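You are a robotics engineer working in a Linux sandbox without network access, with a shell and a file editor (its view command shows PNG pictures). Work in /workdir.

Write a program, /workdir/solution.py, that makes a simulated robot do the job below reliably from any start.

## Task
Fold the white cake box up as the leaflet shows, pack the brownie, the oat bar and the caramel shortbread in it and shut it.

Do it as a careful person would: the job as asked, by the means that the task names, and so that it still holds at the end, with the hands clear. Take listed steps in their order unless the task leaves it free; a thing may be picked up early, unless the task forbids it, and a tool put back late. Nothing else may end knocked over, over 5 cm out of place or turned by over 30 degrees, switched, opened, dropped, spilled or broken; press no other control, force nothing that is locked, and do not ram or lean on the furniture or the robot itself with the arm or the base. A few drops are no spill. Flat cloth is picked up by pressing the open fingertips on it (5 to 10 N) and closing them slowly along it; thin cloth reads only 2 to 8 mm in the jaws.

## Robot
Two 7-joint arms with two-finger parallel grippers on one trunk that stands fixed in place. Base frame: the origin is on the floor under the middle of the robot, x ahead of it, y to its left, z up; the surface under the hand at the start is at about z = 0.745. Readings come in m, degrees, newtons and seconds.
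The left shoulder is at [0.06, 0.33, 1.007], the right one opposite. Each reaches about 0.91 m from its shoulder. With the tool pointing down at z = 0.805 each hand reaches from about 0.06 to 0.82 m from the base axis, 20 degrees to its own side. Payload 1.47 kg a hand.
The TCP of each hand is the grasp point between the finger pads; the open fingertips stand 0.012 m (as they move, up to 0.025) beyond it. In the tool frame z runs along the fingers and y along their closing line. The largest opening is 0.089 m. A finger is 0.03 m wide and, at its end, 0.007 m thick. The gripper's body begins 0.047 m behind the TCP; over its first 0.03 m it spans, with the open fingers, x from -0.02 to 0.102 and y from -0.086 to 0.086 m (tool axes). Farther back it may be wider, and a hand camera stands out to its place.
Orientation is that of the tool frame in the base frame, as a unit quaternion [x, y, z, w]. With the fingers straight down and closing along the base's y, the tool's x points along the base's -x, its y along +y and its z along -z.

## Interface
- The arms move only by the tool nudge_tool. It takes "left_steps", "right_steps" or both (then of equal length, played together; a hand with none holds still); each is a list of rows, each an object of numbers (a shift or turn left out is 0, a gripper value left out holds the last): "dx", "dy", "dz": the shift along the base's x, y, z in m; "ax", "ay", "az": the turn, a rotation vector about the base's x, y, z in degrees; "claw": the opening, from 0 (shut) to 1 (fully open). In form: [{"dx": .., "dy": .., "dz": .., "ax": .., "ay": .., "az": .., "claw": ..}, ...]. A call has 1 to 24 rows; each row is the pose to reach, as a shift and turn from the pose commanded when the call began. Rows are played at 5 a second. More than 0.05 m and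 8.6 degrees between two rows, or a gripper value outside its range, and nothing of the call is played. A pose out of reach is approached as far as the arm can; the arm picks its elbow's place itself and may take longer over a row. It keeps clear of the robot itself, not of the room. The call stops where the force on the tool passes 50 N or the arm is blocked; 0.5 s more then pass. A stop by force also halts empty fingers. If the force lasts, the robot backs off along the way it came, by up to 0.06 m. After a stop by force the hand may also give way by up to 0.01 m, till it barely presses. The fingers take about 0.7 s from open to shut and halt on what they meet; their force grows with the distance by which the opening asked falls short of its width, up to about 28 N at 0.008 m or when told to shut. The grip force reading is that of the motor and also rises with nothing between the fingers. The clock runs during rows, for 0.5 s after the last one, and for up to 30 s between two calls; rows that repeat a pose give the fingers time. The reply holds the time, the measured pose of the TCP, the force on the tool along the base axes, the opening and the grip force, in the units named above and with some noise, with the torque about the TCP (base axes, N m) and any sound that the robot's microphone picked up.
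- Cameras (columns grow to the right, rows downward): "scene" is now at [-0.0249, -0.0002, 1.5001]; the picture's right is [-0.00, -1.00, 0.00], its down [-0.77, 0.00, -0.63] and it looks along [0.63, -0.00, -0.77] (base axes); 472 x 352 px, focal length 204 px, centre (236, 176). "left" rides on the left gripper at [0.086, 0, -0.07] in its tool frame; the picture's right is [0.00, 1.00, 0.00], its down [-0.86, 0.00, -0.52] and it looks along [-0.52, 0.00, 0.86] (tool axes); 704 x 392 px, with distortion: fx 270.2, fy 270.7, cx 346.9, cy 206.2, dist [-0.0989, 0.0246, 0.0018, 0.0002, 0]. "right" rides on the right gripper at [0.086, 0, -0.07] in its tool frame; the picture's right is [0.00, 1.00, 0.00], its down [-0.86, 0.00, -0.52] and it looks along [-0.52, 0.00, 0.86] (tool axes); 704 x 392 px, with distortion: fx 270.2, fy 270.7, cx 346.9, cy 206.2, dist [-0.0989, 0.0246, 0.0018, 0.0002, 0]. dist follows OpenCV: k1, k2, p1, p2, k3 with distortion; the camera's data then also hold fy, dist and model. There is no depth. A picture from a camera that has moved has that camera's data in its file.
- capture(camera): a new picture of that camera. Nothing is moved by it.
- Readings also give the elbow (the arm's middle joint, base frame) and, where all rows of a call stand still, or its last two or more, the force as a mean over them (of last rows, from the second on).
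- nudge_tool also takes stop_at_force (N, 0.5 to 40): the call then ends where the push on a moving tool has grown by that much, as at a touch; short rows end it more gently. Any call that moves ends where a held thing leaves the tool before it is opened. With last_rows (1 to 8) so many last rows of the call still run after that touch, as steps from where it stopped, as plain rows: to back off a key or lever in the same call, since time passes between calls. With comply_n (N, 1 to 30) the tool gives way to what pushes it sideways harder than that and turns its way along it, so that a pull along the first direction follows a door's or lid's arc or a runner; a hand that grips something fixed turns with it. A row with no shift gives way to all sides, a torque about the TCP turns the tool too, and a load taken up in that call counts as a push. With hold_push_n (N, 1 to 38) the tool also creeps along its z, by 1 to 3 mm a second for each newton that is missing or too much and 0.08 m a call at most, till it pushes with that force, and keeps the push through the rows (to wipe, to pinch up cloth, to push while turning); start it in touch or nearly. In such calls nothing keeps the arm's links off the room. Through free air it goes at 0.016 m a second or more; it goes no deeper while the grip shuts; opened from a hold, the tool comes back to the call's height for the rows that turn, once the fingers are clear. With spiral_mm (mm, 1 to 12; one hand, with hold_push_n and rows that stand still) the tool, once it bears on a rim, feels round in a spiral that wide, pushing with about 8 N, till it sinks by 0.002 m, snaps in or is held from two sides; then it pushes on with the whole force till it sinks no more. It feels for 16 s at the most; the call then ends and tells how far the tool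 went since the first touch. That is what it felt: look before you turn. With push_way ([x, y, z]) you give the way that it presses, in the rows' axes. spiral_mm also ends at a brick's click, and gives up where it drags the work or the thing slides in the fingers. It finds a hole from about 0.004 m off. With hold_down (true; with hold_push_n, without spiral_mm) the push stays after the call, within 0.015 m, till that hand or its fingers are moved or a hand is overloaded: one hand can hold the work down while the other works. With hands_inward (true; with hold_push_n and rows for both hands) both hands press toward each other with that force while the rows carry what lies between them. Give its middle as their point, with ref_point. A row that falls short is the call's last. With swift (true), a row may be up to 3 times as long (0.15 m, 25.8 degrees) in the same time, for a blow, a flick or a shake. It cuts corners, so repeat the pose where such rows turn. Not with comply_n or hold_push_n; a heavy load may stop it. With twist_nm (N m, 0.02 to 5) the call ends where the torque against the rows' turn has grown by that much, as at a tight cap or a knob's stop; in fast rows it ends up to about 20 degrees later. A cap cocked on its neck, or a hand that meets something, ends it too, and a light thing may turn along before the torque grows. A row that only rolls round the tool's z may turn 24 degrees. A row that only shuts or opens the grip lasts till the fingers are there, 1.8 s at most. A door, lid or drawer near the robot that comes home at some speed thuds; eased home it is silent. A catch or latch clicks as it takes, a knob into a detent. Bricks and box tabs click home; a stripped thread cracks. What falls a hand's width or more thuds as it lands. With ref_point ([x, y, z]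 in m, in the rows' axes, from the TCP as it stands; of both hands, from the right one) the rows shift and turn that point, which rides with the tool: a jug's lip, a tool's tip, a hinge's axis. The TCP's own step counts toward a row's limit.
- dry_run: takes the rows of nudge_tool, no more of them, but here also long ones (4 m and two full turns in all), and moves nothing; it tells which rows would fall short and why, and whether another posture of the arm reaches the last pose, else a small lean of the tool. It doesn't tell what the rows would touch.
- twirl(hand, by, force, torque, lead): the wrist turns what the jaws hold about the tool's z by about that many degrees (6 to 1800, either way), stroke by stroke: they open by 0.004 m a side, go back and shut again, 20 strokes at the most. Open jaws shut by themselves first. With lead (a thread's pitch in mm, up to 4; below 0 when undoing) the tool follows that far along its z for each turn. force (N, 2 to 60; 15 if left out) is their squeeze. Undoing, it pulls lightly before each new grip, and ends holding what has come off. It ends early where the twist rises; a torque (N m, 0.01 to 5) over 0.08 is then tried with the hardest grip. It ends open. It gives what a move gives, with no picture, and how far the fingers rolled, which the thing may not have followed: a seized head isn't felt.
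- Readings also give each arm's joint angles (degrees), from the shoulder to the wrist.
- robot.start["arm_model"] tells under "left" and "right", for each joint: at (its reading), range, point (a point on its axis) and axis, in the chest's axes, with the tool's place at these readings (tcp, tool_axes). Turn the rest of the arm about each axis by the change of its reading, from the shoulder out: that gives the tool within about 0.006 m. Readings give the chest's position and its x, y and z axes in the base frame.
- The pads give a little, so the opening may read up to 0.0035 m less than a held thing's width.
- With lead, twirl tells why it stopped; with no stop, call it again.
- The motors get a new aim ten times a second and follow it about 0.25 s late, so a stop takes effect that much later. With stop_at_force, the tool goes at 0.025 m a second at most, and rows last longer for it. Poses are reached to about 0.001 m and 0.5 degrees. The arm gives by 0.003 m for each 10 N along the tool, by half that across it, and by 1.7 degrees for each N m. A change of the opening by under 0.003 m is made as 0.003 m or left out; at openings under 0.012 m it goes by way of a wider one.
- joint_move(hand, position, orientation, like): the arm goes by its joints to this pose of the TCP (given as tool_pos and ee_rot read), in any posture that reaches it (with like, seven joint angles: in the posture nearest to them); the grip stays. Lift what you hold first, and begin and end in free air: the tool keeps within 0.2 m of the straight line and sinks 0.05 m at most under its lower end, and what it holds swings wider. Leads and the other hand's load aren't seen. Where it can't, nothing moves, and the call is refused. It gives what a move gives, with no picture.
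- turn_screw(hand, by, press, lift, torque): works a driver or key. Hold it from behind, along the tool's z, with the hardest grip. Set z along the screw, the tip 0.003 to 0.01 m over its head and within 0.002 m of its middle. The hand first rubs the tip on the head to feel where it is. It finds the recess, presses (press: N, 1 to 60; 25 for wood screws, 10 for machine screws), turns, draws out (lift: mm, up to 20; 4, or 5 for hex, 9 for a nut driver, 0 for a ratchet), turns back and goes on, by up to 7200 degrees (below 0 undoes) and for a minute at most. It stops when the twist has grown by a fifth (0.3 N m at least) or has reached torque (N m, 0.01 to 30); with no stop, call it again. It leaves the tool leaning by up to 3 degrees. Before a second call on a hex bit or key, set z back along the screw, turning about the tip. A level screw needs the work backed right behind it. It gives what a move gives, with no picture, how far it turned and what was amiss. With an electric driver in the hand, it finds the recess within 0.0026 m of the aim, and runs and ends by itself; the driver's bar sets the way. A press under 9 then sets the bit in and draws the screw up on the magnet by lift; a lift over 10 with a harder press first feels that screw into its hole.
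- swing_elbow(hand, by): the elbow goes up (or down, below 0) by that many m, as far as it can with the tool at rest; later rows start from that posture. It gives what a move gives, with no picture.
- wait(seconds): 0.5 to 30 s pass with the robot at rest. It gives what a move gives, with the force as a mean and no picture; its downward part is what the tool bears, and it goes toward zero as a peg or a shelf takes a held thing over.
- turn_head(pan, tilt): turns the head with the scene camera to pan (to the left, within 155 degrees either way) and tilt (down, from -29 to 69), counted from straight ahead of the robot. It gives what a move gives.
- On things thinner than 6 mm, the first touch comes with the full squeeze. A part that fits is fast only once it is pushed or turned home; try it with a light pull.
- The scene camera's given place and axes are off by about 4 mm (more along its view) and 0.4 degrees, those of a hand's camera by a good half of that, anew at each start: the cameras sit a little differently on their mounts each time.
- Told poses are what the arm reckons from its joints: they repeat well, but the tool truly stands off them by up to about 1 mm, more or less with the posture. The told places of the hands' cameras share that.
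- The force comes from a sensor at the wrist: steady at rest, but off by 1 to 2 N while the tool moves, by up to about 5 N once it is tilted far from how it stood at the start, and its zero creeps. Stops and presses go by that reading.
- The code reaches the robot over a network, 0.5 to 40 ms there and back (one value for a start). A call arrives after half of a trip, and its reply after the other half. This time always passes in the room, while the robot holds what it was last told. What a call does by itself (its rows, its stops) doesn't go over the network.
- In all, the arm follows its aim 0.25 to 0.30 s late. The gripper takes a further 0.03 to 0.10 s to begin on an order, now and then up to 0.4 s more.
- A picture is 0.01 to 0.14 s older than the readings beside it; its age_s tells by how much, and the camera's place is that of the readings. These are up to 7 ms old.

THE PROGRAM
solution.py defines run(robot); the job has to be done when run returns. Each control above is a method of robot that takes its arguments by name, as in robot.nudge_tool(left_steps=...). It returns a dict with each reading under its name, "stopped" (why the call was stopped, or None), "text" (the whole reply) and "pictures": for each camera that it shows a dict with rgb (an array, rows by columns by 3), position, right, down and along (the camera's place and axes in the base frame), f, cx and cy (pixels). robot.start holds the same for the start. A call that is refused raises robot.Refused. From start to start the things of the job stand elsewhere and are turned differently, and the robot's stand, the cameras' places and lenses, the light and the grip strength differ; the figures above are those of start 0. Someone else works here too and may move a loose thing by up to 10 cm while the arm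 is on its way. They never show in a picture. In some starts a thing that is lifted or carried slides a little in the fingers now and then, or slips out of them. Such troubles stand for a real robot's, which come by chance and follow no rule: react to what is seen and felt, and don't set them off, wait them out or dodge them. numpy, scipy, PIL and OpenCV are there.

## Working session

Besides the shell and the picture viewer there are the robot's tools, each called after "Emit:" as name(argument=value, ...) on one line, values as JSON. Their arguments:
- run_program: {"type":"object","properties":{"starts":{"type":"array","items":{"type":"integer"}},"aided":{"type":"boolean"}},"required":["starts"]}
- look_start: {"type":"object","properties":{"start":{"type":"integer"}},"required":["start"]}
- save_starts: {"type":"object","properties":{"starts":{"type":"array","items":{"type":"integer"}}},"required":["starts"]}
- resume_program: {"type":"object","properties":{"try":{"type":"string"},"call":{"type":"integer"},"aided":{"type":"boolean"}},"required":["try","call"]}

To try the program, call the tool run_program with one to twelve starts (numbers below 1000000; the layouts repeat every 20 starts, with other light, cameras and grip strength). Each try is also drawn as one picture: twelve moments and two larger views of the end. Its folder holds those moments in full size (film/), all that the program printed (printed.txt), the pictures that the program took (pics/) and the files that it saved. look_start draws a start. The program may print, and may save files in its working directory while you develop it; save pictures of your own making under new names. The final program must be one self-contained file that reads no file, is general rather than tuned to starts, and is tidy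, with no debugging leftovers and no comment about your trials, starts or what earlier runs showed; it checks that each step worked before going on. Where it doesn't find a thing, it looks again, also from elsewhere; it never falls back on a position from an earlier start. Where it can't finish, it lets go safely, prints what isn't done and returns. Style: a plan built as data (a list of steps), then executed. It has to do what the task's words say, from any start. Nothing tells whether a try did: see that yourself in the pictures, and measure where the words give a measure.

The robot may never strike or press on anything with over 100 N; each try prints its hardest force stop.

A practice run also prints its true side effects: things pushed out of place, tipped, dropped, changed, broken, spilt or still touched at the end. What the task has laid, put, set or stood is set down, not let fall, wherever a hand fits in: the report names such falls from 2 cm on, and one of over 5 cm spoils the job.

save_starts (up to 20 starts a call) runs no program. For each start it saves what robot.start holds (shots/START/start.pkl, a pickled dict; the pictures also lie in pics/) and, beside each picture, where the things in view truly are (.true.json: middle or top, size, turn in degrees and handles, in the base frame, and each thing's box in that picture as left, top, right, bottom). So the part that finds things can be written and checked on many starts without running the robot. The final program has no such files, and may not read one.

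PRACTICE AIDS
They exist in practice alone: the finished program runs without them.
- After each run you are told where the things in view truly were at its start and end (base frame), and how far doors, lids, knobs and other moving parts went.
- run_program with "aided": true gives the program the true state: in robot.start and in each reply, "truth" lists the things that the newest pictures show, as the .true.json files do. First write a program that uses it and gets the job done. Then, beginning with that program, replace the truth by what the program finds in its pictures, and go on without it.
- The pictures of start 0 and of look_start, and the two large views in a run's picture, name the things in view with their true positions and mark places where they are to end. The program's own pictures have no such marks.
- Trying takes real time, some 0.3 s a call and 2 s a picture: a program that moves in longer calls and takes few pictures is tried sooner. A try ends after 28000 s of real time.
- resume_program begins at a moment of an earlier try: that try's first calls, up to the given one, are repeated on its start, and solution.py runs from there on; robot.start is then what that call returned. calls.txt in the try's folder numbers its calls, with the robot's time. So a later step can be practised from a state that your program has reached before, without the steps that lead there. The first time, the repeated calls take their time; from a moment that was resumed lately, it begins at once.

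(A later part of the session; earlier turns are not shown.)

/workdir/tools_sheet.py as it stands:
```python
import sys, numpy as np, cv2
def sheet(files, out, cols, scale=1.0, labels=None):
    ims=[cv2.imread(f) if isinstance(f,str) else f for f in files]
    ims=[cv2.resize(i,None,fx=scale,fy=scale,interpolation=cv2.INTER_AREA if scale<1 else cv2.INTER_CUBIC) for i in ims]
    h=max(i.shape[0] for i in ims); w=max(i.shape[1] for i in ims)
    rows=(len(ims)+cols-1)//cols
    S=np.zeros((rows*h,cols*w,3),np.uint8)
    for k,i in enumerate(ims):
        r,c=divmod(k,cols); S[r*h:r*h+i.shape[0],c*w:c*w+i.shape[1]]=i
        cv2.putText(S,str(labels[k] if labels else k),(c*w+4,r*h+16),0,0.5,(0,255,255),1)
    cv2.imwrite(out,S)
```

```bash
cd /workdir; for f in src/*.py; do echo "#### $f"; cat $f; done
```

```text
#### src/a_head.py
"""Fold the white cake box as its leaflet shows, pack three cakes in it and shut it.

Lengths are in mm and angles in degrees. Most places are given in the box frame: its origin is on
the table under the middle of the base, Y runs from the front wall to the lid (to the robot's left)
and X across the box, away from the robot.
"""
import re
from collections import namedtuple

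import cv2
import numpy as np
from scipy.spatial.transform import Rotation

TABLE = 745.0
UP = np.array([0.0, 0.0, 1.0])
HANDS = ("left", "right")


class Trouble(Exception):
    """A step went wrong in a way that the program cannot mend."""


def cs(angle):
    return np.array([np.cos(np.radians(angle)), np.sin(np.radians(angle))])


def unit(v):
    return v / np.linalg.norm(v, axis=-1, keepdims=True)


def turn(axis, angle):
    axis = np.eye(3)["xyz".index(axis)] if isinstance(axis, str) else axis
    return Rotation.from_rotvec(np.radians(angle) * axis)


def aim(along, camera):
    """Tool orientation with the fingers along one direction and the camera toward another."""
    z = unit(np.array(along, float))
    x = unit(camera - z * (z @ camera))
    return Rotation.from_matrix(np.column_stack([x, np.cross(z, x), z]))


def down(azimuth):
    return aim(-UP, np.r_[cs(azimuth), 0])


def place(points, x, y, yaw):
    """Base coordinates of points given in a frame that lies on the table at x, y, yaw."""
    c, s = cs(yaw)
    return np.asarray(points, float) @ np.array([[c, s, 0], [-s, c, 0], [0, 0, 1]]) + [x, y, TABLE]


#### src/b_model.py
# ---------------------------------------------------------------- the box

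CARD = 3.0
Panel = namedtuple("Panel", "parent hinge out outline")


def strip(y0, half0, y1, half1):
    return [(-half0, y0), (half0, y0), (half1, y1), (-half1, y1)]


def blank():
    """The panels as they lie flat: what each hangs on, its crease, its way outward, its outline."""
    panels = {
        "base": Panel(None, (0, 0), (0, 1), strip(-91.6, 86.5, 91.6, 86.5)),
        "front wall": Panel("base", (0, -91.6), (0, -1), strip(-91.6, 88, -142.7, 88)),
        "wall top": Panel("front wall", (0, -142.7), (0, -1), strip(-142.7, 84.2, -149.4, 84.2)),
        "inner wall": Panel("wall top", (0, -149.4), (0, -1), strip(-149.4, 84.2, -200.4, 81.2)),
        "back wall": Panel("base", (0, 91.6), (0, 1), strip(91.6, 87.1, 142.5, 87.1)),
        "lid": Panel("back wall", (0, 142.5), (0, 1), strip(142.5, 82, 315.7, 82)),
        "tuck": Panel("lid", (0, 315.7), (0, 1), strip(315.7, 78.2, 360, 66)),
    }
    side = [(86.5, -88.2), (138.2, -88.2), (138.2, 88.2), (86.5, 88.2)]
    wing = [(82, 149.3), (91, 151.2), (101, 159), (110, 168.3), (118.6, 182.5), (125.7, 197.2), (125.7, 293.8), (82, 310.8)]
    for sx, name in ((-1, "near"), (1, "far")):
        panels[name + " side"] = Panel("base", (sx * 86.5, 0), (sx, 0), np.multiply(side, (sx, 1)))
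        panels[name + " wing"] = Panel("lid", (sx * 82, 0), (sx, 0), np.multiply(wing, (sx, 1)))
        for sy, end, tip in ((-1, " front ear", 148.9), (1, " back ear", 147.4)):
            ear = [(90, 88.2), (136.4, 88.2), (136.4, 127.5), (125.6, tip), (90, tip)]
            panels[name + end] = Panel(name + " side", (0, sy * 88.2), (0, sy), np.multiply(ear, (sx, sy)))
    return {name: p._replace(outline=np.array(p.outline, float)) for name, p in panels.items()}


PANELS = blank()
POSE = ("x", "y", "yaw")


def outward(outline):
    """Outward normals of a convex outline's edges."""
    normals = unit((np.roll(outline, -1, 0) - outline)[:, ::-1] * [1, -1])
    return normals * np.sign(((outline - outline.mean(0)) * normals).sum(1, keepdims=True))


def on_crease(point):
    return any(p.parent and abs((point - p.hinge) @ p.out) < 0.1
               and np.all(np.abs(point - np.clip(point, p.outline.min(0), p.outline.max(0))) < 2)
               for p in PANELS.values())


def rim(spacing=5.0):
    """Points along all panel edges: panel number, flat place, outward normal, whether cut."""
    rows = []
    for number, panel in enumerate(PANELS.values()):
        for a, b, normal in zip(panel.outline, np.roll(panel.outline, -1, 0), outward(panel.outline)):
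            count = int(np.linalg.norm(b - a) / spacing)
            for point in (a + (b - a) * (i + 1) / (count + 1) for i in range(count)):
                rows.append((number, *point, *normal, not on_crease(point)))
    rows = np.array(rows)
    return rows[:, 0].astype(int), rows[:, 1:3], rows[:, 3:5], rows[:, 5] > 0


RIM_PANEL, RIM_POINT, RIM_NORMAL, RIM_CUT = rim()


def panel_frames(box):
    """For each panel the 4 x 4 matrix that takes its flat place (z = 0 in mid card) to the base frame."""
    frames = {None: np.eye(4)}
    frames[None][:3, :3] = turn("z", box["yaw"]).as_matrix()
    frames[None][:3, 3] = box["x"], box["y"], TABLE + CARD / 2
    for name, panel in PANELS.items():
        fold, hinge = np.eye(4), np.r_[panel.hinge, 0]
        fold[:3, :3] = turn(np.array([panel.out[1], -panel.out[0], 0.0]), box.get(name, 0)).as_matrix()
        fold[:3, 3] = hinge - fold[:3, :3] @ hinge
        frames[name] = frames[panel.parent] @ fold
    return np.array([frames[name] for name in PANELS])


def first_hit(frames, eye, points):
    """How far along the way from the eye to each point (1 at the point) a card face is met first."""
    nearest = np.full(len(points), np.inf)
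    for frame, panel in zip(frames, PANELS.values()):
        start, ways = (eye - frame[:3, 3]) @ frame[:3, :3], (points - eye) @ frame[:3, :3]
        t = (np.sign(start[2]) * CARD / 2 - start[2]) / (ways[:, 2] + 1e-9)
        normals = outward(panel.outline)
        inside = ((start[:2] + t[:, None] * ways[:, :2]) @ normals.T <= (panel.outline * normals).sum(1)).all(1)
        nearest = np.where(inside & (t > 0), np.minimum(nearest, t), nearest)
    return nearest


#### src/c_vision.py
# ---------------------------------------------------------------- pictures

class View:
    """One picture with its camera's geometry and the balls that cover the hands in it."""

    def __init__(self, name, picture, balls):
        self.name, self.balls = name, balls
        self.rgb = picture["rgb"].astype(np.float32)
        self.blue = cv2.GaussianBlur(self.rgb[..., 2], (0, 0), 0.7)
        self.told_eye = np.array(picture["position"]) * 1000
        self.told_axes = np.array([picture[k] for k in ("right", "down", "along")])
        self.focal = np.array([picture["f"], picture.get("fy", picture["f"])])
        self.centre = np.array([picture["cx"], picture["cy"]]) - 0.5
        self.dist = picture.get("dist", np.zeros(5))
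        self.mount(np.zeros(6))

    def mount(self, error):
        """Allow for the camera's shift and turn on its mount, given in its own axes."""
        self.eye = self.told_eye + error[:3] @ self.told_axes
        self.axes = Rotation.from_rotvec(np.radians(error[3:])).as_matrix() @ self.told_axes

    def pixels(self, points):
        local = (points - self.eye) @ self.axes.T
        depth = np.maximum(local[..., 2], 1e-3)
        x, y = np.clip(local[..., 0] / depth, -2, 2), np.clip(local[..., 1] / depth, -2, 2)
        k1, k2, p1, p2, k3 = self.dist
        r2 = x * x + y * y
        gain = 1 + r2 * (k1 + r2 * (k2 + r2 * k3))
        bent = [x * gain + 2 * p1 * x * y + p2 * (r2 + 2 * x * x), y * gain + p1 * (r2 + 2 * y * y) + 2 * p2 * x * y]
        return np.stack(bent, -1) * self.focal + self.centre

    def shows(self, points, margin=4):
        """Which points lie in the picture and are not behind a hand."""
        pixels = self.pixels(points)
        seen = ((pixels > margin) & (pixels < np.array(self.blue.shape[::-1]) - 1 - margin)).all(-1)
        ways = points - self.eye
        lengths = (ways * ways).sum(-1)
        for centre, radius in self.balls:
            to = centre - self.eye
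            t = np.clip(ways @ to / lengths, 0, 1)
            seen &= to @ to - 2 * t * (ways @ to) + t * t * lengths > radius ** 2
        return seen

    def sample(self, image, pixels):
        """Image values at a grid of pixel positions."""
        return cv2.remap(image, pixels.astype(np.float32), None, cv2.INTER_LINEAR, borderMode=cv2.BORDER_REPLICATE)

    def whiteness(self):
        """About 1 on white card, about 0 on wood and on dark things."""
        rgb = cv2.GaussianBlur(self.rgb, (0, 0), 1.5)
        pale = (rgb[..., 2] / (rgb[..., 0] + 5) - 0.55) / 0.15
        bright = (rgb[..., 2] / np.percentile(rgb[..., 2], 98) - 0.35) / 0.2
        return np.clip(np.minimum(pale, bright), 0, 1)


def rim_points(frames, index, face):
    own = frames[RIM_PANEL[index]]
    flat = np.column_stack([RIM_POINT[index], face * CARD / 2, np.ones(len(index))])
    return np.einsum("nij,nj->ni", own, flat)[:, :3]


class Edges:
    """The box's edges that a view should show: steps from white to darker, and brown cut edges on white."""

    def __init__(self, view, box):
        frames, every = panel_frames(box), np.arange(len(RIM_PANEL))
        own = frames[RIM_PANEL]
        toward = unit(view.eye - rim_points(frames, every, np.zeros(len(every))))
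        facing = (toward * own[:, :3, 2]).sum(1)
        face = np.sign(facing)
        points, backs = rim_points(frames, every, face), rim_points(frames, every, -face)
        out = np.einsum("nij,nj->ni", own[:, :3, :2], RIM_NORMAL)
        pixels = view.pixels(points)
        normal = unit((view.pixels(points + np.cross(own[:, :3, 2], out)) - pixels)[:, ::-1] * [1, -1] + 1e-9)
        scale = ((view.pixels(points + out) - pixels) * normal).sum(1)
        normal *= np.sign(scale)[:, None]
        stripe = ((view.pixels(backs) - pixels) * normal).sum(1)
        pixel = 1 / np.maximum(np.abs(scale), 0.05)[:, None]
        clear = first_hit(frames, view.eye, points - out * 0.3) > 0.995
        clear &= first_hit(frames, view.eye, points - out * 2 * pixel) > 0.995
        beyond = np.where(stripe[:, None] > 0, backs, points) + out * pixel * 2.5
        behind = first_hit(frames, view.eye, beyond)
        on_white = np.isfinite(behind)
        keep = clear & view.shows(points) & view.shows(beyond) & (np.abs(facing) > 0.12)
        keep &= np.where(on_white, RIM_CUT & (stripe > 1) & (behind > 0.995), RIM_CUT | (stripe < 0.5))
        self.view, self.index, self.face = view, every[keep], face[keep]
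        self.pixels, self.normal = pixels[keep], normal[keep]
        self.stripe = np.where(on_white, stripe, 0)[keep]

    def strength(self, shifts):
        """How strongly the picture shows each edge at these shifts along its normal."""
        if not len(self.index):
            return np.zeros((0, len(shifts)))

        def blue(at):
            return self.view.sample(self.view.blue, self.pixels[:, None] + self.normal[:, None] * at[..., None])

        widen = np.where(self.stripe > 0, np.maximum(2 - self.stripe, 0) / 2, 0)[:, None]
        near, far = shifts - widen, shifts + self.stripe[:, None] + widen
        fall, rise = blue(near - 1) - blue(near + 1), blue(far + 1) - blue(far - 1)
        return np.where(self.stripe[:, None] > 0, np.minimum(fall + rise, 3 * np.minimum(fall, rise)), fall) / (
            blue(near - 2) + 25)

    def offsets(self, reach):
        """The shift at which each edge is found within reach, and how sure that is (0 to 1)."""
        shifts = np.arange(-reach, reach + 0.1, 0.25)
        strength = self.strength(shifts)
        best = (np.minimum(strength, 0.3) + 0.3 * strength) * (1 - 0.4 * (shifts / reach) ** 2)
        best[:, 1:-1] *= (strength[:, 1:-1] >= strength[:, :-2]) & (strength[:, 1:-1] >= strength[:, 2:])
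        peak = best[:, 1:-1].argmax(1) + 1
        rows = np.arange(len(peak))
        return shifts[peak], np.clip((strength[rows, peak] - 0.06) / 0.12, 0, 1) * (best[rows, peak] > 0)

    def support(self, reach=1.5):
        return np.clip((self.strength(np.arange(-reach, reach + 0.1, 0.5)).max(1, initial=0) - 0.06) / 0.12, 0, 1)


def adjust(views, box, free, mounts=None, reaches=(10, 7, 5, 3, 2.5, 2.5)):
    """Fit the free entries of box to the views' edges; with mounts, fit the cameras' mounts too."""
    cameras = sorted({v.name for v in views}) if mounts is not None else []
    start = np.r_[[box[k] for k in free], np.zeros(6 * len(cameras))]
    spread = np.r_[[20.0] * len(free), [0.6, 0.6, 0.6, 0.06, 0.06, 0.06] * len(cameras)]

    def apply(values):
        for i, name in enumerate(cameras):
            mounts[name] = values[len(free) + 6 * i:][:6]
            for view in views:
                if view.name == name:
                    view.mount(mounts[name])
        return {**box, **dict(zip(free, values))}

    values = np.concatenate([start[:len(free)]] + [mounts[name] for name in cameras])
    for reach in reaches:
        state = apply(values)
        edges = [Edges(view, state) for view in views]
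        offset, sure = np.concatenate([e.offsets(reach) for e in edges], axis=1)

        def along_normals(at):
            frames = panel_frames(apply(at))
            return np.concatenate([((e.view.pixels(rim_points(frames, e.index, e.face)) - e.pixels) * e.normal).sum(1)
                                   for e in edges])

        slopes = np.column_stack([along_normals(values + 0.01 * d) / 0.01 for d in np.eye(len(values))])
        step = np.zeros(len(values))
        for width in (reach, reach / 2, reach / 4, reach / 4):
            weighted = slopes.T * sure / (1 + ((offset - slopes @ step) / width) ** 2) ** 2
            step = np.linalg.solve(weighted @ slopes + np.diag(spread ** -2),
                                   weighted @ offset + (start - values) / spread ** 2)
        values = values + step
    return apply(values)


def agreement(views, box, panels=PANELS, reach=1.5):
    """Of these panels' edge points in view: how many the pictures bear out, and how many there are."""
    numbers = [list(PANELS).index(name) for name in panels]
    edges = [Edges(view, box) for view in views]
    support = np.concatenate([e.support(reach)[np.isin(RIM_PANEL[e.index], numbers)] for e in edges])
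    return support.sum(), len(support)


def search(views, box, shift, swing, step=12.0):
    """The rough poses, best first, within shift and swing of box that put it on white and a margin off it."""
    moves = np.arange(-shift, shift + 1, step)
    grid = np.stack(np.meshgrid(moves, moves, [0]), -1).reshape(-1, 1, 3)
    yaws = np.arange(-swing, swing + 1, step / 2.5)
    scores = np.zeros((len(yaws), len(grid)))
    frames, middle = panel_frames(box), np.array([box["x"], box["y"], 0])
    for view in views:
        index = np.arange(0, len(RIM_PANEL), 8)
        points = rim_points(frames, index, np.zeros(len(index)))
        out = np.einsum("nij,nj->ni", frames[RIM_PANEL[index], :3, :2], RIM_NORMAL[index]) * step
        outline = ~np.isfinite(first_hit(frames, view.eye, points + out))
        white = view.whiteness()
        for row, yaw in zip(scores, yaws):
            inner, outer = (turn("z", yaw).apply(p[outline] - middle) + middle + grid for p in (points - out, points + out))
            contrast = view.sample(white, view.pixels(inner)) - view.sample(white, view.pixels(outer))
            pixels = view.pixels(outer)
            row += (contrast * ((pixels > 0) & (pixels < white.shape[::-1])).all(-1)).sum(1)
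    best = np.argsort(-scores.max(1))[:3]
    return [{**box, "x": box["x"] + dx, "y": box["y"] + dy, "yaw": box["yaw"] + yaws[i]}
            for i in best for dx, dy, _ in [grid[scores[i].argmax(), 0]]]


#### src/d_table.py
# ---------------------------------------------------------------- room on the table

class Table:
    """A map of the table: where its near edge is and how far each place is from other things."""

    CELL, CORNER = 4.0, np.array([160.0, -520.0])

    def __init__(self, views, box):
        x, y = np.meshgrid(np.arange(200), np.arange(320), indexing="ij")
        cells = np.stack([x, y], -1) * self.CELL + self.CORNER
        points = np.dstack([cells, np.full(x.shape, TABLE)])
        card = np.zeros(x.shape, np.uint8)
        for panel in PANELS.values():
            outline = place(np.column_stack([panel.outline, np.zeros(len(panel.outline))]), *(box[k] for k in POSE))
            cv2.fillPoly(card, [self.cell(outline)[:, ::-1].astype(np.int32)], 1)
        seen, other = np.zeros((2, *x.shape))
        edges = []
        for view in views:
            shown, rgb = view.shows(points), view.sample(view.rgb, view.pixels(points))
            if (shown & (card > 0)).sum() < 200:
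                continue
            rgb /= np.median(rgb[shown & (card > 0)], axis=0)
            wood = (rgb[..., 2] < 0.78 * rgb[..., 0]) & (rgb[..., 0] > 0.2)
            seen, other = seen + shown, other + (shown & ~wood)
            if view.eye[0] > 420:
                top = cv2.morphologyEx((shown & wood).astype(np.uint8), cv2.MORPH_OPEN, np.ones((3, 3)))
                first, column = top.argmax(0), np.arange(top.shape[1])
                edges += list(first[(first > 3) & shown[first - 3, column] & (card[first - 3, column] == 0)])
        if len(edges) < 20:
            raise Trouble("the table's edge is not in sight")
        self.edge = self.CORNER[0] + self.CELL * (np.median(edges) - 0.5)
        taken = (other > 0.45 * seen) & (cv2.dilate(card, np.ones((5, 5))) == 0) & (cells[..., 0] > self.edge + 25)
        taken = cv2.morphologyEx(taken.astype(np.uint8), cv2.MORPH_OPEN, np.ones((5, 5)))
        self.room = cv2.distanceTransform(1 - taken, cv2.DIST_L2, 5) * self.CELL

    def cell(self, points):
        return np.clip(np.rint((points[..., :2] - self.CORNER) / self.CELL).astype(int), 0, (199, 319))

    def crowding(self, footprint, pose):
        """How far a footprint in the box frame intrudes on a margin round the other things."""
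        i, j = self.cell(place(footprint, *pose)).T
        return np.maximum(16 - self.room[i, j], 0).max()

    def best_place(self, footprint):
        """The place nearest to the arms' liking at which the footprint is free and the base well on the table."""
        def cost(pose):
            near_side_at_edge = abs(pose[0] - 140 - self.edge) < 14
            return 50 * self.crowding(footprint, pose) + 60 * near_side_at_edge + np.hypot(pose[0] - 475, pose[1] - 150)

        return min(((x, y, 0.0) for x in np.arange(self.edge + 102, 600, 4) for y in np.arange(110, 300, 4)), key=cost)

    def way(self, start, goal):
        """Poses that slide the flat blank from start to goal clear of the other things."""
        def poses(via):
            corners = np.array([start, np.add(start, (*via, 0)), goal])
            return np.concatenate([np.linspace(a, b, 12)[1:] for a, b in zip(corners, corners[1:])])

        def cost(via):
            off_table = sum(max(self.edge + 30 - place(SLIDE_POINTS, *pose)[:, 0].min(), 0) for pose in poses(via))
            return 5 * (off_table + sum(self.crowding(FLAT_PRINT, pose) for pose in poses(via))) + np.hypot(*via)

        return poses(min(((dx, dy) for dx in range(-60, 61, 20) for dy in range(0, 101, 20)), key=cost))


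def patch(x0, x1, y0, y1):
    return np.array([(x, y, 0) for x in np.linspace(x0, x1, 12) for y in np.linspace(y0, y1, 12)])


SLIDE_POINTS = np.array([(0, 117, 0), (0, -117, 0)])
FLAT_PRINT = np.column_stack([RIM_POINT, np.zeros(len(RIM_POINT))])[RIM_CUT]
FOLDING_PRINT = np.vstack([FLAT_PRINT, patch(140, 222, -5, 45), patch(-10, 10, -232, -200)])
CLOSING_PRINT = np.vstack([patch(-100, 100, -125, 0), patch(-140, 165, 0, 380)])
```

```bash
cd /workdir; for f in dev/lib0.py dev/steps.py dev/e6.py; do echo "#### $f"; cat $f; done
```

```text
#### dev/lib0.py
import re
import numpy as np
from scipy.spatial.transform import Rotation as R, Slerp
np.set_printoptions(precision=1,suppress=True,linewidth=200)
FULL=88.9
def tip_reach(w):
    a=np.arccos((w/2-9.0)/55.0)
    return 55.0*np.sin(a)-29.9
def aim(along,cam):
    z=np.array(along,float); z/=np.linalg.norm(z)
    x=np.array(cam,float); x-=z*(x@z); x/=np.linalg.norm(x)
    return R.from_matrix(np.column_stack([x,np.cross(z,x),z]))
def rot(ax,deg): return R.from_euler(ax,deg,degrees=True)
def down(cam_az): return aim([0,0,-1],[np.cos(np.radians(cam_az)),np.sin(np.radians(cam_az)),0])
BODY=np.array([(x,y,z) for z,xs,ys in((-47,(-20,20),(-50,50)),(-90,(-38,38),(-55,55)),(-150,(-45,45),(-45,45)),(-50,(72,104),(-22,22)),(-80,(72,104),(-22,22))) for x in xs for y in ys],float)
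class Rig:
    def __init__(s,robot):
        s.robot=robot; s.last=robot.start; s.cmd={}; s.w={}; s.show=None
        for h in('left','right'): s.sync(h); s.w[h]=s.last[h+'_gripper_width']*1000
        s.o=np.zeros(3); s.R=R.identity(); s.T={}; s.A={}; s.note(s.last)
    def note(s,r):
        s.last=r
        s.see(r)
    def see(s,r,keep=False):
        s.T={**(s.T if keep else {}),**{t['name'].replace('white cake box ',''):t for t in r.get('truth',[])}}
        s.A.update({n:t['now'] for n,t in s.T.items() if 'now' in t})
    def pose(s,h): return np.array(s.last[h+'_tool_pos'])*1000,R.from_quat(s.last[h+'_ee_rot'])
    def sync(s,h): s.cmd[h]=s.pose(h)
    def frame_truth(s):
        b=s.T['white cake box']; P={'left side':(-86.5,0),'right side':(86.5,0),'front wall':(0,-91.5),'back wall':(0,91.5)}
        A=[(0,0)];B=[b['centre'][:2]]
        for n,p in P.items():
            if n in s.T: A.append(p);B.append(s.T[n]['pivot'][:2])
        if 'lid' in s.T and 'back wall' in s.T and abs(s.T['back wall']['now'])<1 and abs(s.T['lid']['now'])<1: A+= [(0,229.4),(0,142.6)]; B+=[s.T['lid']['centre'][:2],s.T['lid']['pivot'][:2]]
        A=np.array(A,float);B=np.array(B)*1000;a=A-A.mean(0);b=B-B.mean(0)
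        yaw=np.arctan2((a[:,0]*b[:,1]-a[:,1]*b[:,0]).sum(),(a*b).sum())
        s.R=R.from_euler('z',yaw); s.o=np.r_[B.mean(0),745.0]-s.R.apply(np.r_[A.mean(0),0])
        print('frame',s.o,round(np.degrees(yaw),2))
    def P(s,p,r,w,ref=(0,0,0)):
        """box-frame point p of tool point ref (x, finger side/offset y, z beyond tip)"""
        Rw=s.R*r
        return (s.o+s.R.apply(np.array(p,float))-Rw.apply(np.array([ref[0],ref[1],tip_reach(w)+ref[2]])),Rw,w)
    def tip(s,h,ref=(0,0,0)):
        p,r=s.pose(h); w=s.last[h+'_gripper_width']*1000
        return s.R.inv().apply(p+r.apply([ref[0],ref[1],tip_reach(w)+ref[2]])-s.o)
    def force(s,h): return s.R.inv().apply(s.last[h+'_force'])
    def dense(s,h,way,step,turn):
        out=[];p0,r0=s.cmd[h];w0=s.w[h]
        for p,r,w in way:
            rv=(r*r0.inv()).as_rotvec()
            n=int(max(np.linalg.norm(p-p0)/step,np.degrees(np.linalg.norm(rv))/turn,1e-9)-1e-6)+1
            for i in range(1,n+1): out.append((p0+(p-p0)*i/n,R.from_rotvec(rv*i/n)*r0,w0+(w-w0)*i/n))
            p0,r0,w0=p,r,w
        return out
    def go(s,step=35,turn=8,left=None,right=None,**opt):
        paths={h:s.dense(h,w,step,turn) for h,w in(('left',left),('right',right)) if w}
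        for h,pa in paths.items():
            low=min((p+r.apply(BODY))[:,2].min() for p,r,w in pa)-745
            assert low>4,(h,low)
        n=max(map(len,paths.values()))
        for h in paths: paths[h]+=[paths[h][-1]]*(n-len(paths[h]))
        k=0
        while k<n:
            arg={}; start={h:(*s.cmd[h],s.w[h]) for h in paths}
            for h,pa in paths.items():
                p0,r0=s.cmd[h]; rows=[]
                for p,r,w in pa[k:k+24]:
                    d=(p-p0)/1000; a=(r*r0.inv()).as_rotvec(degrees=True)
                    rows.append(dict(zip(('dx','dy','dz','ax','ay','az','claw'),map(float,(*d,*a,np.clip(w/FULL,0,1))))))
                arg[h+'_steps']=rows; s.cmd[h]=(p,r); s.w[h]=w
            s.note(s.robot.nudge_tool(**arg,**opt))
            extra=[l for l in s.last['text'].split('\n') if not l.startswith(('t:','left_','right_','chest','head pan','left joints','right joints','stops so far')) and 'as much as was asked' not in l]
            if extra: print('  NOTE',extra)
            if any('short' in l or 'reach' in l for l in extra): raise RuntimeError(extra)
            why=s.last['stopped']
            if not why: k+=24; continue
            if 'left the tool' in why:
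                for h in paths: s.sync(h)
                rest={h:pa[k+int(re.search(r'row (\d+)',why)[1])-1:] for h,pa in paths.items()}
                return s.go(step,turn,**rest,**opt)
            if 'now the measured one' in why:
                for h in s.cmd: s.sync(h)
                raise RuntimeError(why)
            for h,pa in paths.items():
                pts=[start[h]]+pa[k:k+24]; q=s.pose(h)[0]; best=None
                for (a,ra,wa),(b,rb,wb) in zip(pts,pts[1:]):
                    f=np.clip((q-a)@(b-a)/max((b-a)@(b-a),1e-9),0,1); c=a+f*(b-a); e=np.linalg.norm(q-c)
                    if best is None or e<best[0]: best=(e,c,R.from_rotvec((rb*ra.inv()).as_rotvec()*f)*ra,wa+f*(wb-wa))
                s.cmd[h]=best[1:3]; s.w[h]=best[3]
            return why
    def jump(s,h,P,like=None):
        p,r,w=P; kw={'like':like} if like else {}
        s.note(s.robot.joint_move(hand=h,position=list(map(float,p/1000)),orientation=list(map(float,r.as_quat())),**kw)); s.cmd[h]=(p,r)
        print('jump',h,s.last['stopped'],s.last[h+'_joint angles'],s.pose(h)[0]-p)
    def snap(s,c):
        r=s.robot.capture(camera=c); 
        if 'truth' in r: s.see(r,True)
        return r['pictures'][c]
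    def angles(s):
        ab=lambda n:''.join(x[0] for x in n.split()).upper() if n!='lid' else 'lid'
        b=s.T.get('white cake box')
        return ' '.join(f"{ab(n)}={t['now']:.0f}" for n,t in sorted(s.T.items()) if 'now' in t and abs(t['now'])>0.4 and (s.show is None or ab(n) in s.show))+(f" | {s.R.inv().apply(np.array(b['centre'])*1000-s.o).round().astype(int)} {b['yaw']:.0f} t{b['tilt']}" if b else '')
    def say(s,tag,h,ref=(0,0,0)):
        print(tag,'tip',s.tip(h,ref),'err',s.R.inv().apply(s.pose(h)[0]-s.cmd[h][0]),'F',s.force(h),'w',round(s.last[h+'_gripper_width']*1000,1),s.angles(), s.last.get('sound',''))
    def hold(s,h,n,lean=(0,0)):
        opt=dict(hold_push_n=n,hold_down=True,push_way=[0,0,-1])
        s.note(s.robot.nudge_tool(**{h+'_steps':[{'dx':0.0}]*6},**opt))
        for i in range(4):
            f=np.array(s.last[h+'_force'])[:2]+s.R.apply([*lean,0])[:2]; d=f/1.7/1000
            if np.linalg.norm(f)<1.5: break
            s.note(s.robot.nudge_tool(**{h+'_steps':[{'dx':float(d[0]*k),'dy':float(d[1]*k)} for k in(.33,.66,1,1,1)]},**opt))
        s.say(f' hold {i}',h)
        s.sync(h)
#### dev/steps.py
UP=np.array([0,0,1.])
cs=lambda a:(np.cos(np.radians(a)),np.sin(np.radians(a)))
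class Plane:
    def __init__(s,g,h,hinge,out,r,w,ref):
        s.g,s.h,s.hinge,s.out,s.r,s.w,s.ref=g,h,np.array([*hinge,0.]),np.array([*out,0.]),r,w,ref
    def at(s,d,z): return s.g.P(s.hinge+s.out*d+UP*z,s.r,s.w,s.ref)
    def go(s,pts,**k): return s.g.go(**{s.h:[s.at(*p) for p in pts]},**k)
    def meas(s,tag):
        g=s.g;t=g.tip(s.h,s.ref)-s.hinge; f=g.force(s.h); m,f=np.array([t@s.out,t[2]]),np.array([f@s.out,f[2]])
        if tag: print(tag,m,f,g.angles(),g.last.get('sound',''))
        return m,f
def lift(p,L0,N=13,end=34,gap=5,release=True):
    p.go([(L0+gap,70),(L0+gap,5)])
    p.go([(L0+gap,-3)],step=1.5,stop_at_force=1.5)
    z0=p.meas('')[0][1]
    c=np.array([L0-N/3,z0-0.3]); p.go([(L0+gap,z0),c],step=1.5)
    for i in range(4):
        m,f=p.meas('')
        if abs(N-f[0])<N/12 and m[1]<z0+0.5: break
        c+=[-(N-f[0])/1.6,min(0,z0-m[1])+max(0,f[1]-1.5)/3.5]; p.go([c],step=1)
    m,f=p.meas(f'loaded {i}'); off=c-m; L=m[0]
    def arc(a):
        c,s=cs(a); return np.array([(L+off[0])*c-off[1]*s,z0+(L+off[0])*s+off[1]*c])
    p.go([arc(b) for b in np.linspace(0,end,13)[1:]],step=20); m,f=p.meas(f'arc')
    if not release: return L
    p.go([(L0+gap,m[1]-6)],step=5); return p.meas('released')
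def raise_(p,L0,a0,below=12,pre=3):
    p.go([(L0+6,2),(L0*cs(a0)[0]-pre,2)],step=4); p.meas('under')
    pts=[]
    for a in range(a0+8,91,10):
        c,s=cs(a); pts.append((L0*c+1.5*s-pre,min(L0-below,2+L0*(s-cs(a0)[1]))))
    p.go(pts[:3],step=L0/13); p.meas('push'); p.go(pts[3:],step=L0/8); p.meas('push')
def overfold(p,end,cycles):
    on=lambda a,rad=40:np.array([rad*cs(a)[0]+1.5*cs(a)[1],1.5+rad*cs(a)[1]-1.5*cs(a)[0]])
    want=on(end); cmd=want-[0,5]
    for c in range(cycles):
        p.go([on(a) for a in range(80 if c else 100,141,12)]+[(on(140)+cmd)/2,cmd],step=10)
        for k in range(3):
            e=want-p.meas('')[0]
            if e[1]>-1: break
            cmd=cmd+e*[1,1.1]; p.go([cmd],step=2)
        p.meas(f'over {k}')
        p.go([on(a) for a in range(140,60,-12)],step=15); p.meas(' free')
def side(g,h,sx,r,y=20,n=3,end=159):
    p=Plane(g,h,(sx*86.5,y),(sx,0),r,0,(-15,0,0))
    g.show=('LS','LFE') if sx<0 else ('RS','RFE')
    lift(p,51.5); raise_(p,51.5,6,pre=4)
    overfold(p,end,n)
    p.go([(20,85)])
def twist(g,h,hinge,axis,flap,r,rad,first,end,back,cycles=1,wide=50,approach=70):
    """grip a flap (direction flap from the hinge point) and turn it about axis"""
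    hinge,axis,flap=(np.array(v,float) for v in(hinge,axis,flap))
    def at(a,w,off=0):
        T=R.from_rotvec(axis*np.radians(a))
        return g.P(hinge+T.apply(flap*rad-r.apply([0,0,off])),T*r,w)
    arc=lambda a,b:[at(x,0) for x in np.linspace(a,b,int(abs(b-a)/8)+2)[1:]]
    g.go(**{h:[at(first,wide,approach),at(first,wide)]})
    g.go(**{h:[at(first,wide*k) for k in(.75,.5,.25,.05,0,0)]}); g.say('gripped',h)
    for c in range(cycles):
        g.go(**{h:arc(back if c else first,end)}); g.say('twist',h)
        g.go(**{h:arc(end,back)})
    g.go(**{h:[at(back,10),at(back,20),at(back,24),at(back,24,approach)]}); g.say('free',h)
def ear(g,h,sx,sy,end=160,lean=3,cycles=3,first=-15):
    g.show=[('L' if sx<0 else 'R')+x for x in('S','FE' if sy<0 else 'BE')]
    up=np.array([sx*cs(lean)[1],0,cs(lean)[0]]); flap=np.array([0,sy,0.])
    twist(g,h,np.array([sx*86.5,sy*88.2,1.5])+up*33,up*sx*sy,flap,aim(-up,-sx*flap),46,first,end,86,cycles,wide=80)
def pin(g,h,xy,n=26,push=(0,0),lean=20):
    r=rot('x',lean)*down(-90) if h=='right' else rot('x',-lean)*down(90)
    g.go(**{h:[g.P([*xy,100],r,0),g.P([*xy,15],r,0)]})
    g.go(**{h:[g.P([*xy,7],r,0)]},step=2); g.hold(h,n,push); g.snap(h); g.frame_truth()
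    return r
def unpin(g,h,z=100):
    p,r=g.cmd[h]; q=g.pose(h)[0]
    g.go(**{h:[(p+[0,0,4],r,0),(p+[0,0,8],r,0),(p+[0,0,12],r,0),(p+[0,0,16],r,0),(p+[0,0,z],r,0)]}); g.sync(h)
def front_wall(g,h):
    g.show=('FW','WT','IW','LS','RS','LFE','RFE')
    r=rot('x',-1.5)*down(-90)
    lift(Plane(g,h,(0,-146),(0,-1),r,0,(-15,0,0)),54,N=11,end=60)
    p=Plane(g,h,(0,-91.5),(0,-1),r,0,(-15,0,0))
    p.go([(114,2),(104,2)],step=4)
    p.go([(L*cs(a)[0],L*cs(a)[1]-10) for a in range(15,100,10) for L in[np.interp(a,(5,25),(105,101))]],step=10); p.meas('up')
    pts=[(-3.3+42*cs(a)[0]+1.5*cs(a)[1],52.7+42*cs(a)[1]-1.5*cs(a)[0]) for a in range(110,171,10)]
    p.go(pts,step=8); p.meas('level')
    p.go(pts[::-1]+[(10,92),(55,85),(55,130)],step=20); p.meas('free')
def roll(g,h,bend=55):
    def at(din,dout,z,r=down(0)): return g.P([0,-91.5-(din+dout)/2,z],r,dout-din)
    def push(fw,b,rho=35):
        q=51.2*np.array(cs(fw))+6.6*np.array(cs(fw+10))+rho*np.array(cs(fw+b))+1.5*np.array(cs(fw+b-90))+[0,1.5]
        return at(q[0]+7,q[0]+67,q[1])
    g.go(**{h:[at(55,115,120),at(55,115,78)]})
    for fw in (50,60,70,80,90): g.go(**{h:[push(fw,bend)]},step=6); g.say(f'fw {fw}',h)
    for b in (65,75): g.go(**{h:[push(90,b)]},step=6); g.say(f'b {b}',h)
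    g.go(**{h:[at(-36,16,61)]},step=4); g.say('level',h)
    for psi in range(10,91,10):
        c,s=cs(psi)
        g.go(**{h:[at(-(2+6*psi/90)-36*c,np.interp(psi,(10,30),(12,1.5)),60-6*psi/90-36*s)]},step=2); g.say(f'psi {psi}',h); print('   grip',g.last[h+'_grasp_force'])
    P=at(-8.1,1.5,18); g.go(**{h:[(P[0],P[1],0)]*3}); g.say('pinch',h); g.snap('left')
    g.go(**{h:[at(-20,12,19)]},step=3); g.say('open',h)
    g.go(**{h:[at(-40,30,19),at(-40,30,120)]}); g.snap('left'); g.snap(h); g.say('free',h)
def flap_pt(fw,wt,iw,rho):
    e=lambda a:np.array([-cs(a)[0],cs(a)[1]])
    return np.array([-91.5,1.5])+51.2*e(fw)+6.6*e(fw+wt)+rho*e(fw+wt+iw)+1.5*e(fw+wt+iw-90)
def lid_frame(bw,lam):
    o=np.array([0,91.6+51*cs(bw)[0],1.5+51*cs(bw)[1]]); c,s=cs(bw+lam)
    return o,np.array([0,c,s]),np.array([0,-s,c])
def pin2(g,h,xy,r,n=22,push=(0,0)):
    g.go(**{h:[g.P([*xy,100],r,0),g.P([*xy,15],r,0)]})
    g.go(**{h:[g.P([*xy,6],r,0)]},step=2); g.hold(h,n,push); g.snap(h); g.frame_truth()
def wing(g,h,sx,cycles=1):
    g.show=('BW','lid','LF','LLW' if sx<0 else 'RLW'); flap=np.array([sx,0,0.])
    o,e,n=lid_frame(g.A['back wall'],g.A['lid'])
    tool=lambda tilt:aim(-(e*cs(tilt)[0]+flap*cs(tilt)[1]),flap)
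    def at(a,w,grip):
        tilt,rad,s0=grip; T=R.from_rotvec(np.cross(flap,n)*np.radians(a))
        return g.P(o+e*s0+flap*81.7+T.apply(flap*rad),T*tool(tilt),w)
    arc=lambda a,b,grip:[at(x,0,grip) for x in np.linspace(a,b,int(abs(b-a)/8)+2)[1:]]
    A=(14,36,134)
    g.go(**{h:[at(0,60,(0,40,200)),at(0,60,A)]})
    g.go(**{h:[at(0,60*k,A) for k in(.75,.5,.25,.05,0,0)]}); g.say('gripped',h)
    g.go(**{h:arc(0,126,A)}); g.say('twist',h)
    g.go(**{h:arc(126,63,A)+[at(63,w,A) for w in(10,20,30)]+[at(63,30,(10,45,180)),at(0,44,(5,50,180))]}); g.snap(h); g.snap('scene'); g.say('off',h)
    def jaws(x,front,back,s=141):
        return g.P(o+e*s+flap*x+n*(front+back)/2,tool(np.interp(x,(65,112),(22,8))),max(0,front-back),(-15,0,0))
    def on(a): return jaws(81.7+36*cs(a)[0]+1.5*cs(a)[1],36*cs(a)[1]-1.5*cs(a)[0]-np.interp(a,(90,170),(2,0)),-1.5-np.interp(a,(105,128),(12,0)))
    g.go(**{h:[jaws(112,29,-14)]}); g.say('beside',h); g.snap(h)
    for c in range(cycles):
        g.go(**{h:[on(a) for a in range(70,131,10)]},step=6); g.say('130',h)
        g.go(**{h:[on(a) for a in (140,150,160,170)]+[jaws(46,1.5,1.5)]*3},step=3); g.say('pinch',h)
        g.go(**{h:[on(a) for a in range(160,69,-10)]},step=8)
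    g.go(**{h:[jaws(112,29,-14),g.P(o+e*190+flap*120,tool(0),43),g.P(o+e*245+flap*100,tool(-5),43)]}); g.say('free',h)
def push_lid(g,b,l,s,el,off=0):
    o,e,n=lid_frame(b,l)
    return g.P(o+e*s-n*(1.5+off),rot('x',el-90)*down(0),0,(0,7,0))
def tuck_at(g,bw,lam,tuck,w,rad=22,pull=0):
    o,e,n=lid_frame(bw,lam); t=e*cs(tuck)[0]+n*cs(tuck)[1]
    return g.P(o+e*(174+pull)+t*rad,aim(-t,[1,0,0]),w)
#### dev/e6.py
def run(robot):
    g=Rig(robot); g.frame_truth()
    rL=down(0); rR=down(-90)
    g.jump('right',g.P([0,-200,200],rR,FULL),like=[30,20,0,90,0,70,130])
    g.jump('left',g.P([0,150,200],rL,FULL),like=[20,20,0,90,0,70,0])
    g.snap('right'); g.snap('left'); g.frame_truth()
    g.go(left=[g.P([140,80,100],rL,0)])
    rH=pin(g,'right',(0,-15),push=(6,0))
    side(g,'left',1,rot('y',1.5)*rL); unpin(g,'right')
    g.go(left=[g.P([50,200,120],down(90),0)],right=[g.P([-60,-160,120],down(0),0),g.P([-150,-160,120],down(90),0),g.P([-160,-100,120],down(180),0)])
    rH=pin(g,'left',(0,15),push=(-6,0))
    side(g,'right',-1,rot('y',-1.5)*down(180),y=-20)
    g.go(right=[g.P([-130,-130,100],down(90),0),g.P([-130,-130,100],down(0),0),g.P([-130,-130,100],rR,0)])
    unpin(g,'left',20); pin(g,'left',(0,60),24,push=(0,-4))
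    ear(g,'right',-1,-1); ear(g,'right',1,-1)
    g.go(right=[g.P([0,-200,100],rR,0)]); g.snap('right'); g.frame_truth()
    front_wall(g,'right'); g.snap('right')
    roll(g,'right',50)
```

```bash
cd /workdir; cat vt.py; n=$(cat dev/lib0.py dev/steps.py | wc -l); for r in 031 033 038; do echo "#### $r"; awk '/^def run/{f=1} f' runs/${r}_start2/solution.py; done; grep -n "^def roll2" -A40 runs/031_start2/solution.py | head -60
```

```text
import pickle,glob,time,sys,os
import numpy as np,cv2
np.set_printoptions(precision=2,suppress=True,linewidth=200)
for f in sorted(glob.glob('/workdir/src/[a-d]*.py')): exec(compile(open(f).read(),f,'exec'))
from tools_sheet import sheet
def tip_reach(w): return 55.0*np.sin(np.arccos((w/2-9.0)/55.0))-29.9
def balls(last,cam):
    out=[]
    for h in HANDS:
        p=np.array(last[h+'_tool_pos'])*1000; r=Rotation.from_quat(last[h+'_ee_rot']); w=last[h+'_gripper_width']*1000; t=tip_reach(w)
        B=[((x,s*(w/2+y),t-z),rad) for s in(-1,1) for x,y,z,rad in((-8,3,6,11),(8,3,6,11),(0,6,22,19),(0,12,42,22),(0,20,62,24))]
        if cam!=h: B+=[((0,0,-90),55),((0,0,-150),50),((0,0,-210),50),((86,0,-65),28),((60,0,-110),25)]
        out+=[(p+r.apply(c),rad) for c,rad in B]
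    return out
def mkviews(d,cams=None): return [View(c,p,balls(d['last'],c)) for c,p in d['pics'].items() if cams is None or c in cams]
def draw(v,box,scale=1):
    im=cv2.resize(np.clip(v.rgb[...,::-1]*1.2,0,255).astype(np.uint8),None,fx=scale,fy=scale,interpolation=cv2.INTER_CUBIC); e=Edges(v,box)
    for p,s,st in zip(e.pixels,e.support(),e.stripe):
        cv2.circle(im,tuple(np.round(((p+.5)*scale-.5)*16).astype(int)),16,((255,0,0) if st else (0,255,0)) if s>.5 else (0,0,255),-1,cv2.LINE_AA,4)
    return im
def truth_pose(T):
    b=T['white cake box']; P={'left side':(-86.5,0),'right side':(86.5,0),'front wall':(0,-91.5),'back wall':(0,91.5)}
    A=[(0,0)];B=[b['centre'][:2]]
    for n,p in P.items():
        if n in T: A.append(p);B.append(T[n]['pivot'][:2])
    if 'lid' in T and 'back wall' in T and abs(T['back wall']['now'])<1 and abs(T['lid']['now'])<1: A+= [(0,229.4),(0,142.6)]; B+=[T['lid']['centre'][:2],T['lid']['pivot'][:2]]
    A=np.array(A,float);B=np.array(B)*1000;a=A-A.mean(0);b=B-B.mean(0)
    yaw=np.degrees(np.arctan2((a[:,0]*b[:,1]-a[:,1]*b[:,0]).sum(),(a*b).sum()))
    o=B.mean(0)-turn('z',yaw).apply(np.r_[A.mean(0),0])[:2]
    return np.r_[o,yaw]
#### 031
def run(robot):
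    g=Rig(robot); g.snap('left'); g.snap('right'); g.frame_truth(); g.w['right']=0; g.w['left']=0
    h='left'; g.show=('FW','WT','IW','LS','RS')
    roll2(g,'right',35)
    unpin(g,'left',80); g.say('unpinned',h)
    p,r=g.cmd['right']; g.go(right=[(p,r,11)]*3); g.say('loose','right'); print(g.last['right_grasp_force'])
    r=rot('y',-5)*rot('x',-20)*down(90)
    g.go(left=[g.P([-50,0,85],r,0),g.P([-50,-82,80],r,0)]); g.say('above',h); g.snap('left'); g.snap('scene')
    g.go(left=[g.P([-50,-82,58],r,0)],step=3)
    for n in (15,22,29,36): g.hold(h,n)
    p,rr=g.cmd['right']; g.go(right=[(p,rr,0)]*3); g.say('pinch','right'); g.snap('left')
    unpin(g,'left',40); g.go(left=[g.P([-50,60,100],r,0)]); g.say('off',h)
    g.go(right=[(p,rr,w) for w in (12,16,20,30,40)]); g.say('open','right')
    g.go(right=[(p+[0,0,100],rr,70)]); g.snap('right'); g.say('free','right')
#### 033
def run(robot):
    g=Rig(robot); g.snap('left'); g.snap('right'); g.frame_truth(); g.w['right']=11; g.w['left']=0
    h='left'; g.show=('FW','WT','IW','LS','RS')
    def sayr(t): g.say(t,'right'); print('    grip',g.last['right_grasp_force'])
    r=rot('y',-15)*rot('x',-20)*down(90); rr=rot('y',12)*down(0)
    g.go(left=[g.P([-55,-82,80],r,0)]); g.say('above',h)
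    sayr('start')
    g.go(right=[g.P([35,-88.5,19],down(0),16),g.P([38,-88.5,13],rr,16)],step=2); sayr('low')
    p,rr=g.cmd['right']; g.go(right=[(p,rr,0)]*3); sayr('pinch'); g.snap('left')
    g.go(left=[g.P([-55,-82,60],r,0)],step=3); g.say('near',h)
    for n in (15,25,35): g.hold(h,n)
    g.snap('left')
    for w in (3,6):
        g.go(right=[(p,rr,w)]*3); sayr(f'w {w}')
    unpin(g,'left',40); g.go(left=[g.P([-50,60,100],r,0)]); g.say('off',h)
    g.go(right=[(p,rr,w) for w in (12,16,20,30,40)]); g.say('open','right')
    g.go(right=[(p+[0,0,100],rr,70)]); g.snap('right'); g.say('free','right')
#### 038
def run(robot):
    g=Rig(robot); g.snap('left'); g.snap('right'); g.frame_truth(); g.w['right']=0; g.w['left']=0
    h='left'
    ear(g,h,-1,1,160,1,4,-25)
    g.go(left=[g.P([50,130,120],down(-110),0)])
    ear(g,h,1,1,160,1,4,-25)
    g.go(left=[g.P([0,380,100],down(90),0)])
    unpin(g,'right',100)
    pin2(g,'right',(0,0),rot('x',20)*down(0),24,(0,5))
    g.show=('BW','lid','LF','LBE','RBE')
    r=rot('x',1.5)*down(90)
    p=Plane(g,h,(0,142.6),(0,1),r,0,(-15,0,0)); L=218.5
    L=lift(p,L,N=9,end=22,release=False)
    pt=lambda a,d,dz:((L-d)*cs(a)[0],(L-d)*cs(a)[1]+dz)
    p.go([pt(26,5,0),pt(30,4,0),pt(34,3,0),pt(38,2,0),pt(42,0,-2)],step=10); p.meas('42')
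    p.go([pt(a,-3,-6) for a in (36,28,20)]+[(L+15,60),(L+15,130)],step=25); p.meas('free')
    g.snap(h); lam=g.T['lid']['now']; assert lam>10
    def at(bw,lam,tuck,w,rad=22,pull=0):
        o,e,n=lid_frame(bw,lam); t=e*cs(tuck)[0]+n*cs(tuck)[1]
        return g.P(o+e*(174+pull)+t*rad,aim(-t,[1,0,0]),w)
    t0=30-lam
    g.go(left=[at(0,lam,t0,60,80)]); g.say('before',h); g.snap(h)
    g.go(left=[at(0,lam,t0,60)]+[at(0,lam,t0,w) for w in(45,30,15,3,0,0)]); g.say('gripped',h)
    for part in ((5,10,15,20),(30,40,50),(60,70,80,88)):
        g.go(left=[at(b,lam,max(0,t0-b),0,pull=3) for b in part]); g.say(f'bw {part}',h)
    g.go(left=[at(b,lam,0,0) for b in (80,70,60,50,45)]); g.say('back',h)
    g.go(left=[at(45,lam,0,w) for w in(10,20,40)]+[at(45,lam,0,40,80)]); g.say('free',h); g.snap(h); g.snap('scene'); g.snap('right')
208:def roll2(g,h,X,bend=50):
209-    def at(din,dout,z,r=down(0)): return g.P([X,-91.5-(din+dout)/2,z],r,dout-din)
210-    def push(fw,b,rho=35):
211-        q=51.2*np.array(cs(fw))+6.6*np.array(cs(fw+10))+rho*np.array(cs(fw+b))+1.5*np.array(cs(fw+b-90))+[0,1.5]
212-        return at(q[0]+7,q[0]+67,q[1])
213-    g.go(**{h:[at(55,115,120),at(55,115,78)]})
214-    g.go(**{h:[push(fw,bend) for fw in (50,60,70,80,90)]+[push(90,b) for b in (65,75)]+[at(-36,16,61)]},step=6); g.say('level',h)
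215-    for part in ((10,20,30),(40,50,60),(70,80,90)):
216-        g.go(**{h:[at(-(2+6*psi/90)-36*c,np.interp(psi,(10,30),(12,1.5)),60-6*psi/90-36*s) for psi in part for c,s in[cs(psi)]]},step=2); g.say(f'psi {part}',h)
217-    P=at(-8.1,1.5,18); g.go(**{h:[(P[0],P[1],0)]*3}); g.say('pinch',h)
218-def run(robot):
219-    g=Rig(robot); g.snap('left'); g.snap('right'); g.frame_truth(); g.w['right']=0; g.w['left']=0
220-    h='left'; g.show=('FW','WT','IW','LS','RS')
221-    roll2(g,'right',35)
222-    unpin(g,'left',80); g.say('unpinned',h)
223-    p,r=g.cmd['right']; g.go(right=[(p,r,11)]*3); g.say('loose','right'); print(g.last['right_grasp_force'])
224-    r=rot('y',-5)*rot('x',-20)*down(90)
225-    g.go(left=[g.P([-50,0,85],r,0),g.P([-50,-82,80],r,0)]); g.say('above',h); g.snap('left'); g.snap('scene')
226-    g.go(left=[g.P([-50,-82,58],r,0)],step=3)
227-    for n in (15,22,29,36): g.hold(h,n)
228-    p,rr=g.cmd['right']; g.go(right=[(p,rr,0)]*3); g.say('pinch','right'); g.snap('left')
229-    unpin(g,'left',40); g.go(left=[g.P([-50,60,100],r,0)]); g.say('off',h)
230-    g.go(right=[(p,rr,w) for w in (12,16,20,30,40)]); g.say('open','right')
231-    g.go(right=[(p+[0,0,100],rr,70)]); g.snap('right'); g.say('free','right')
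```

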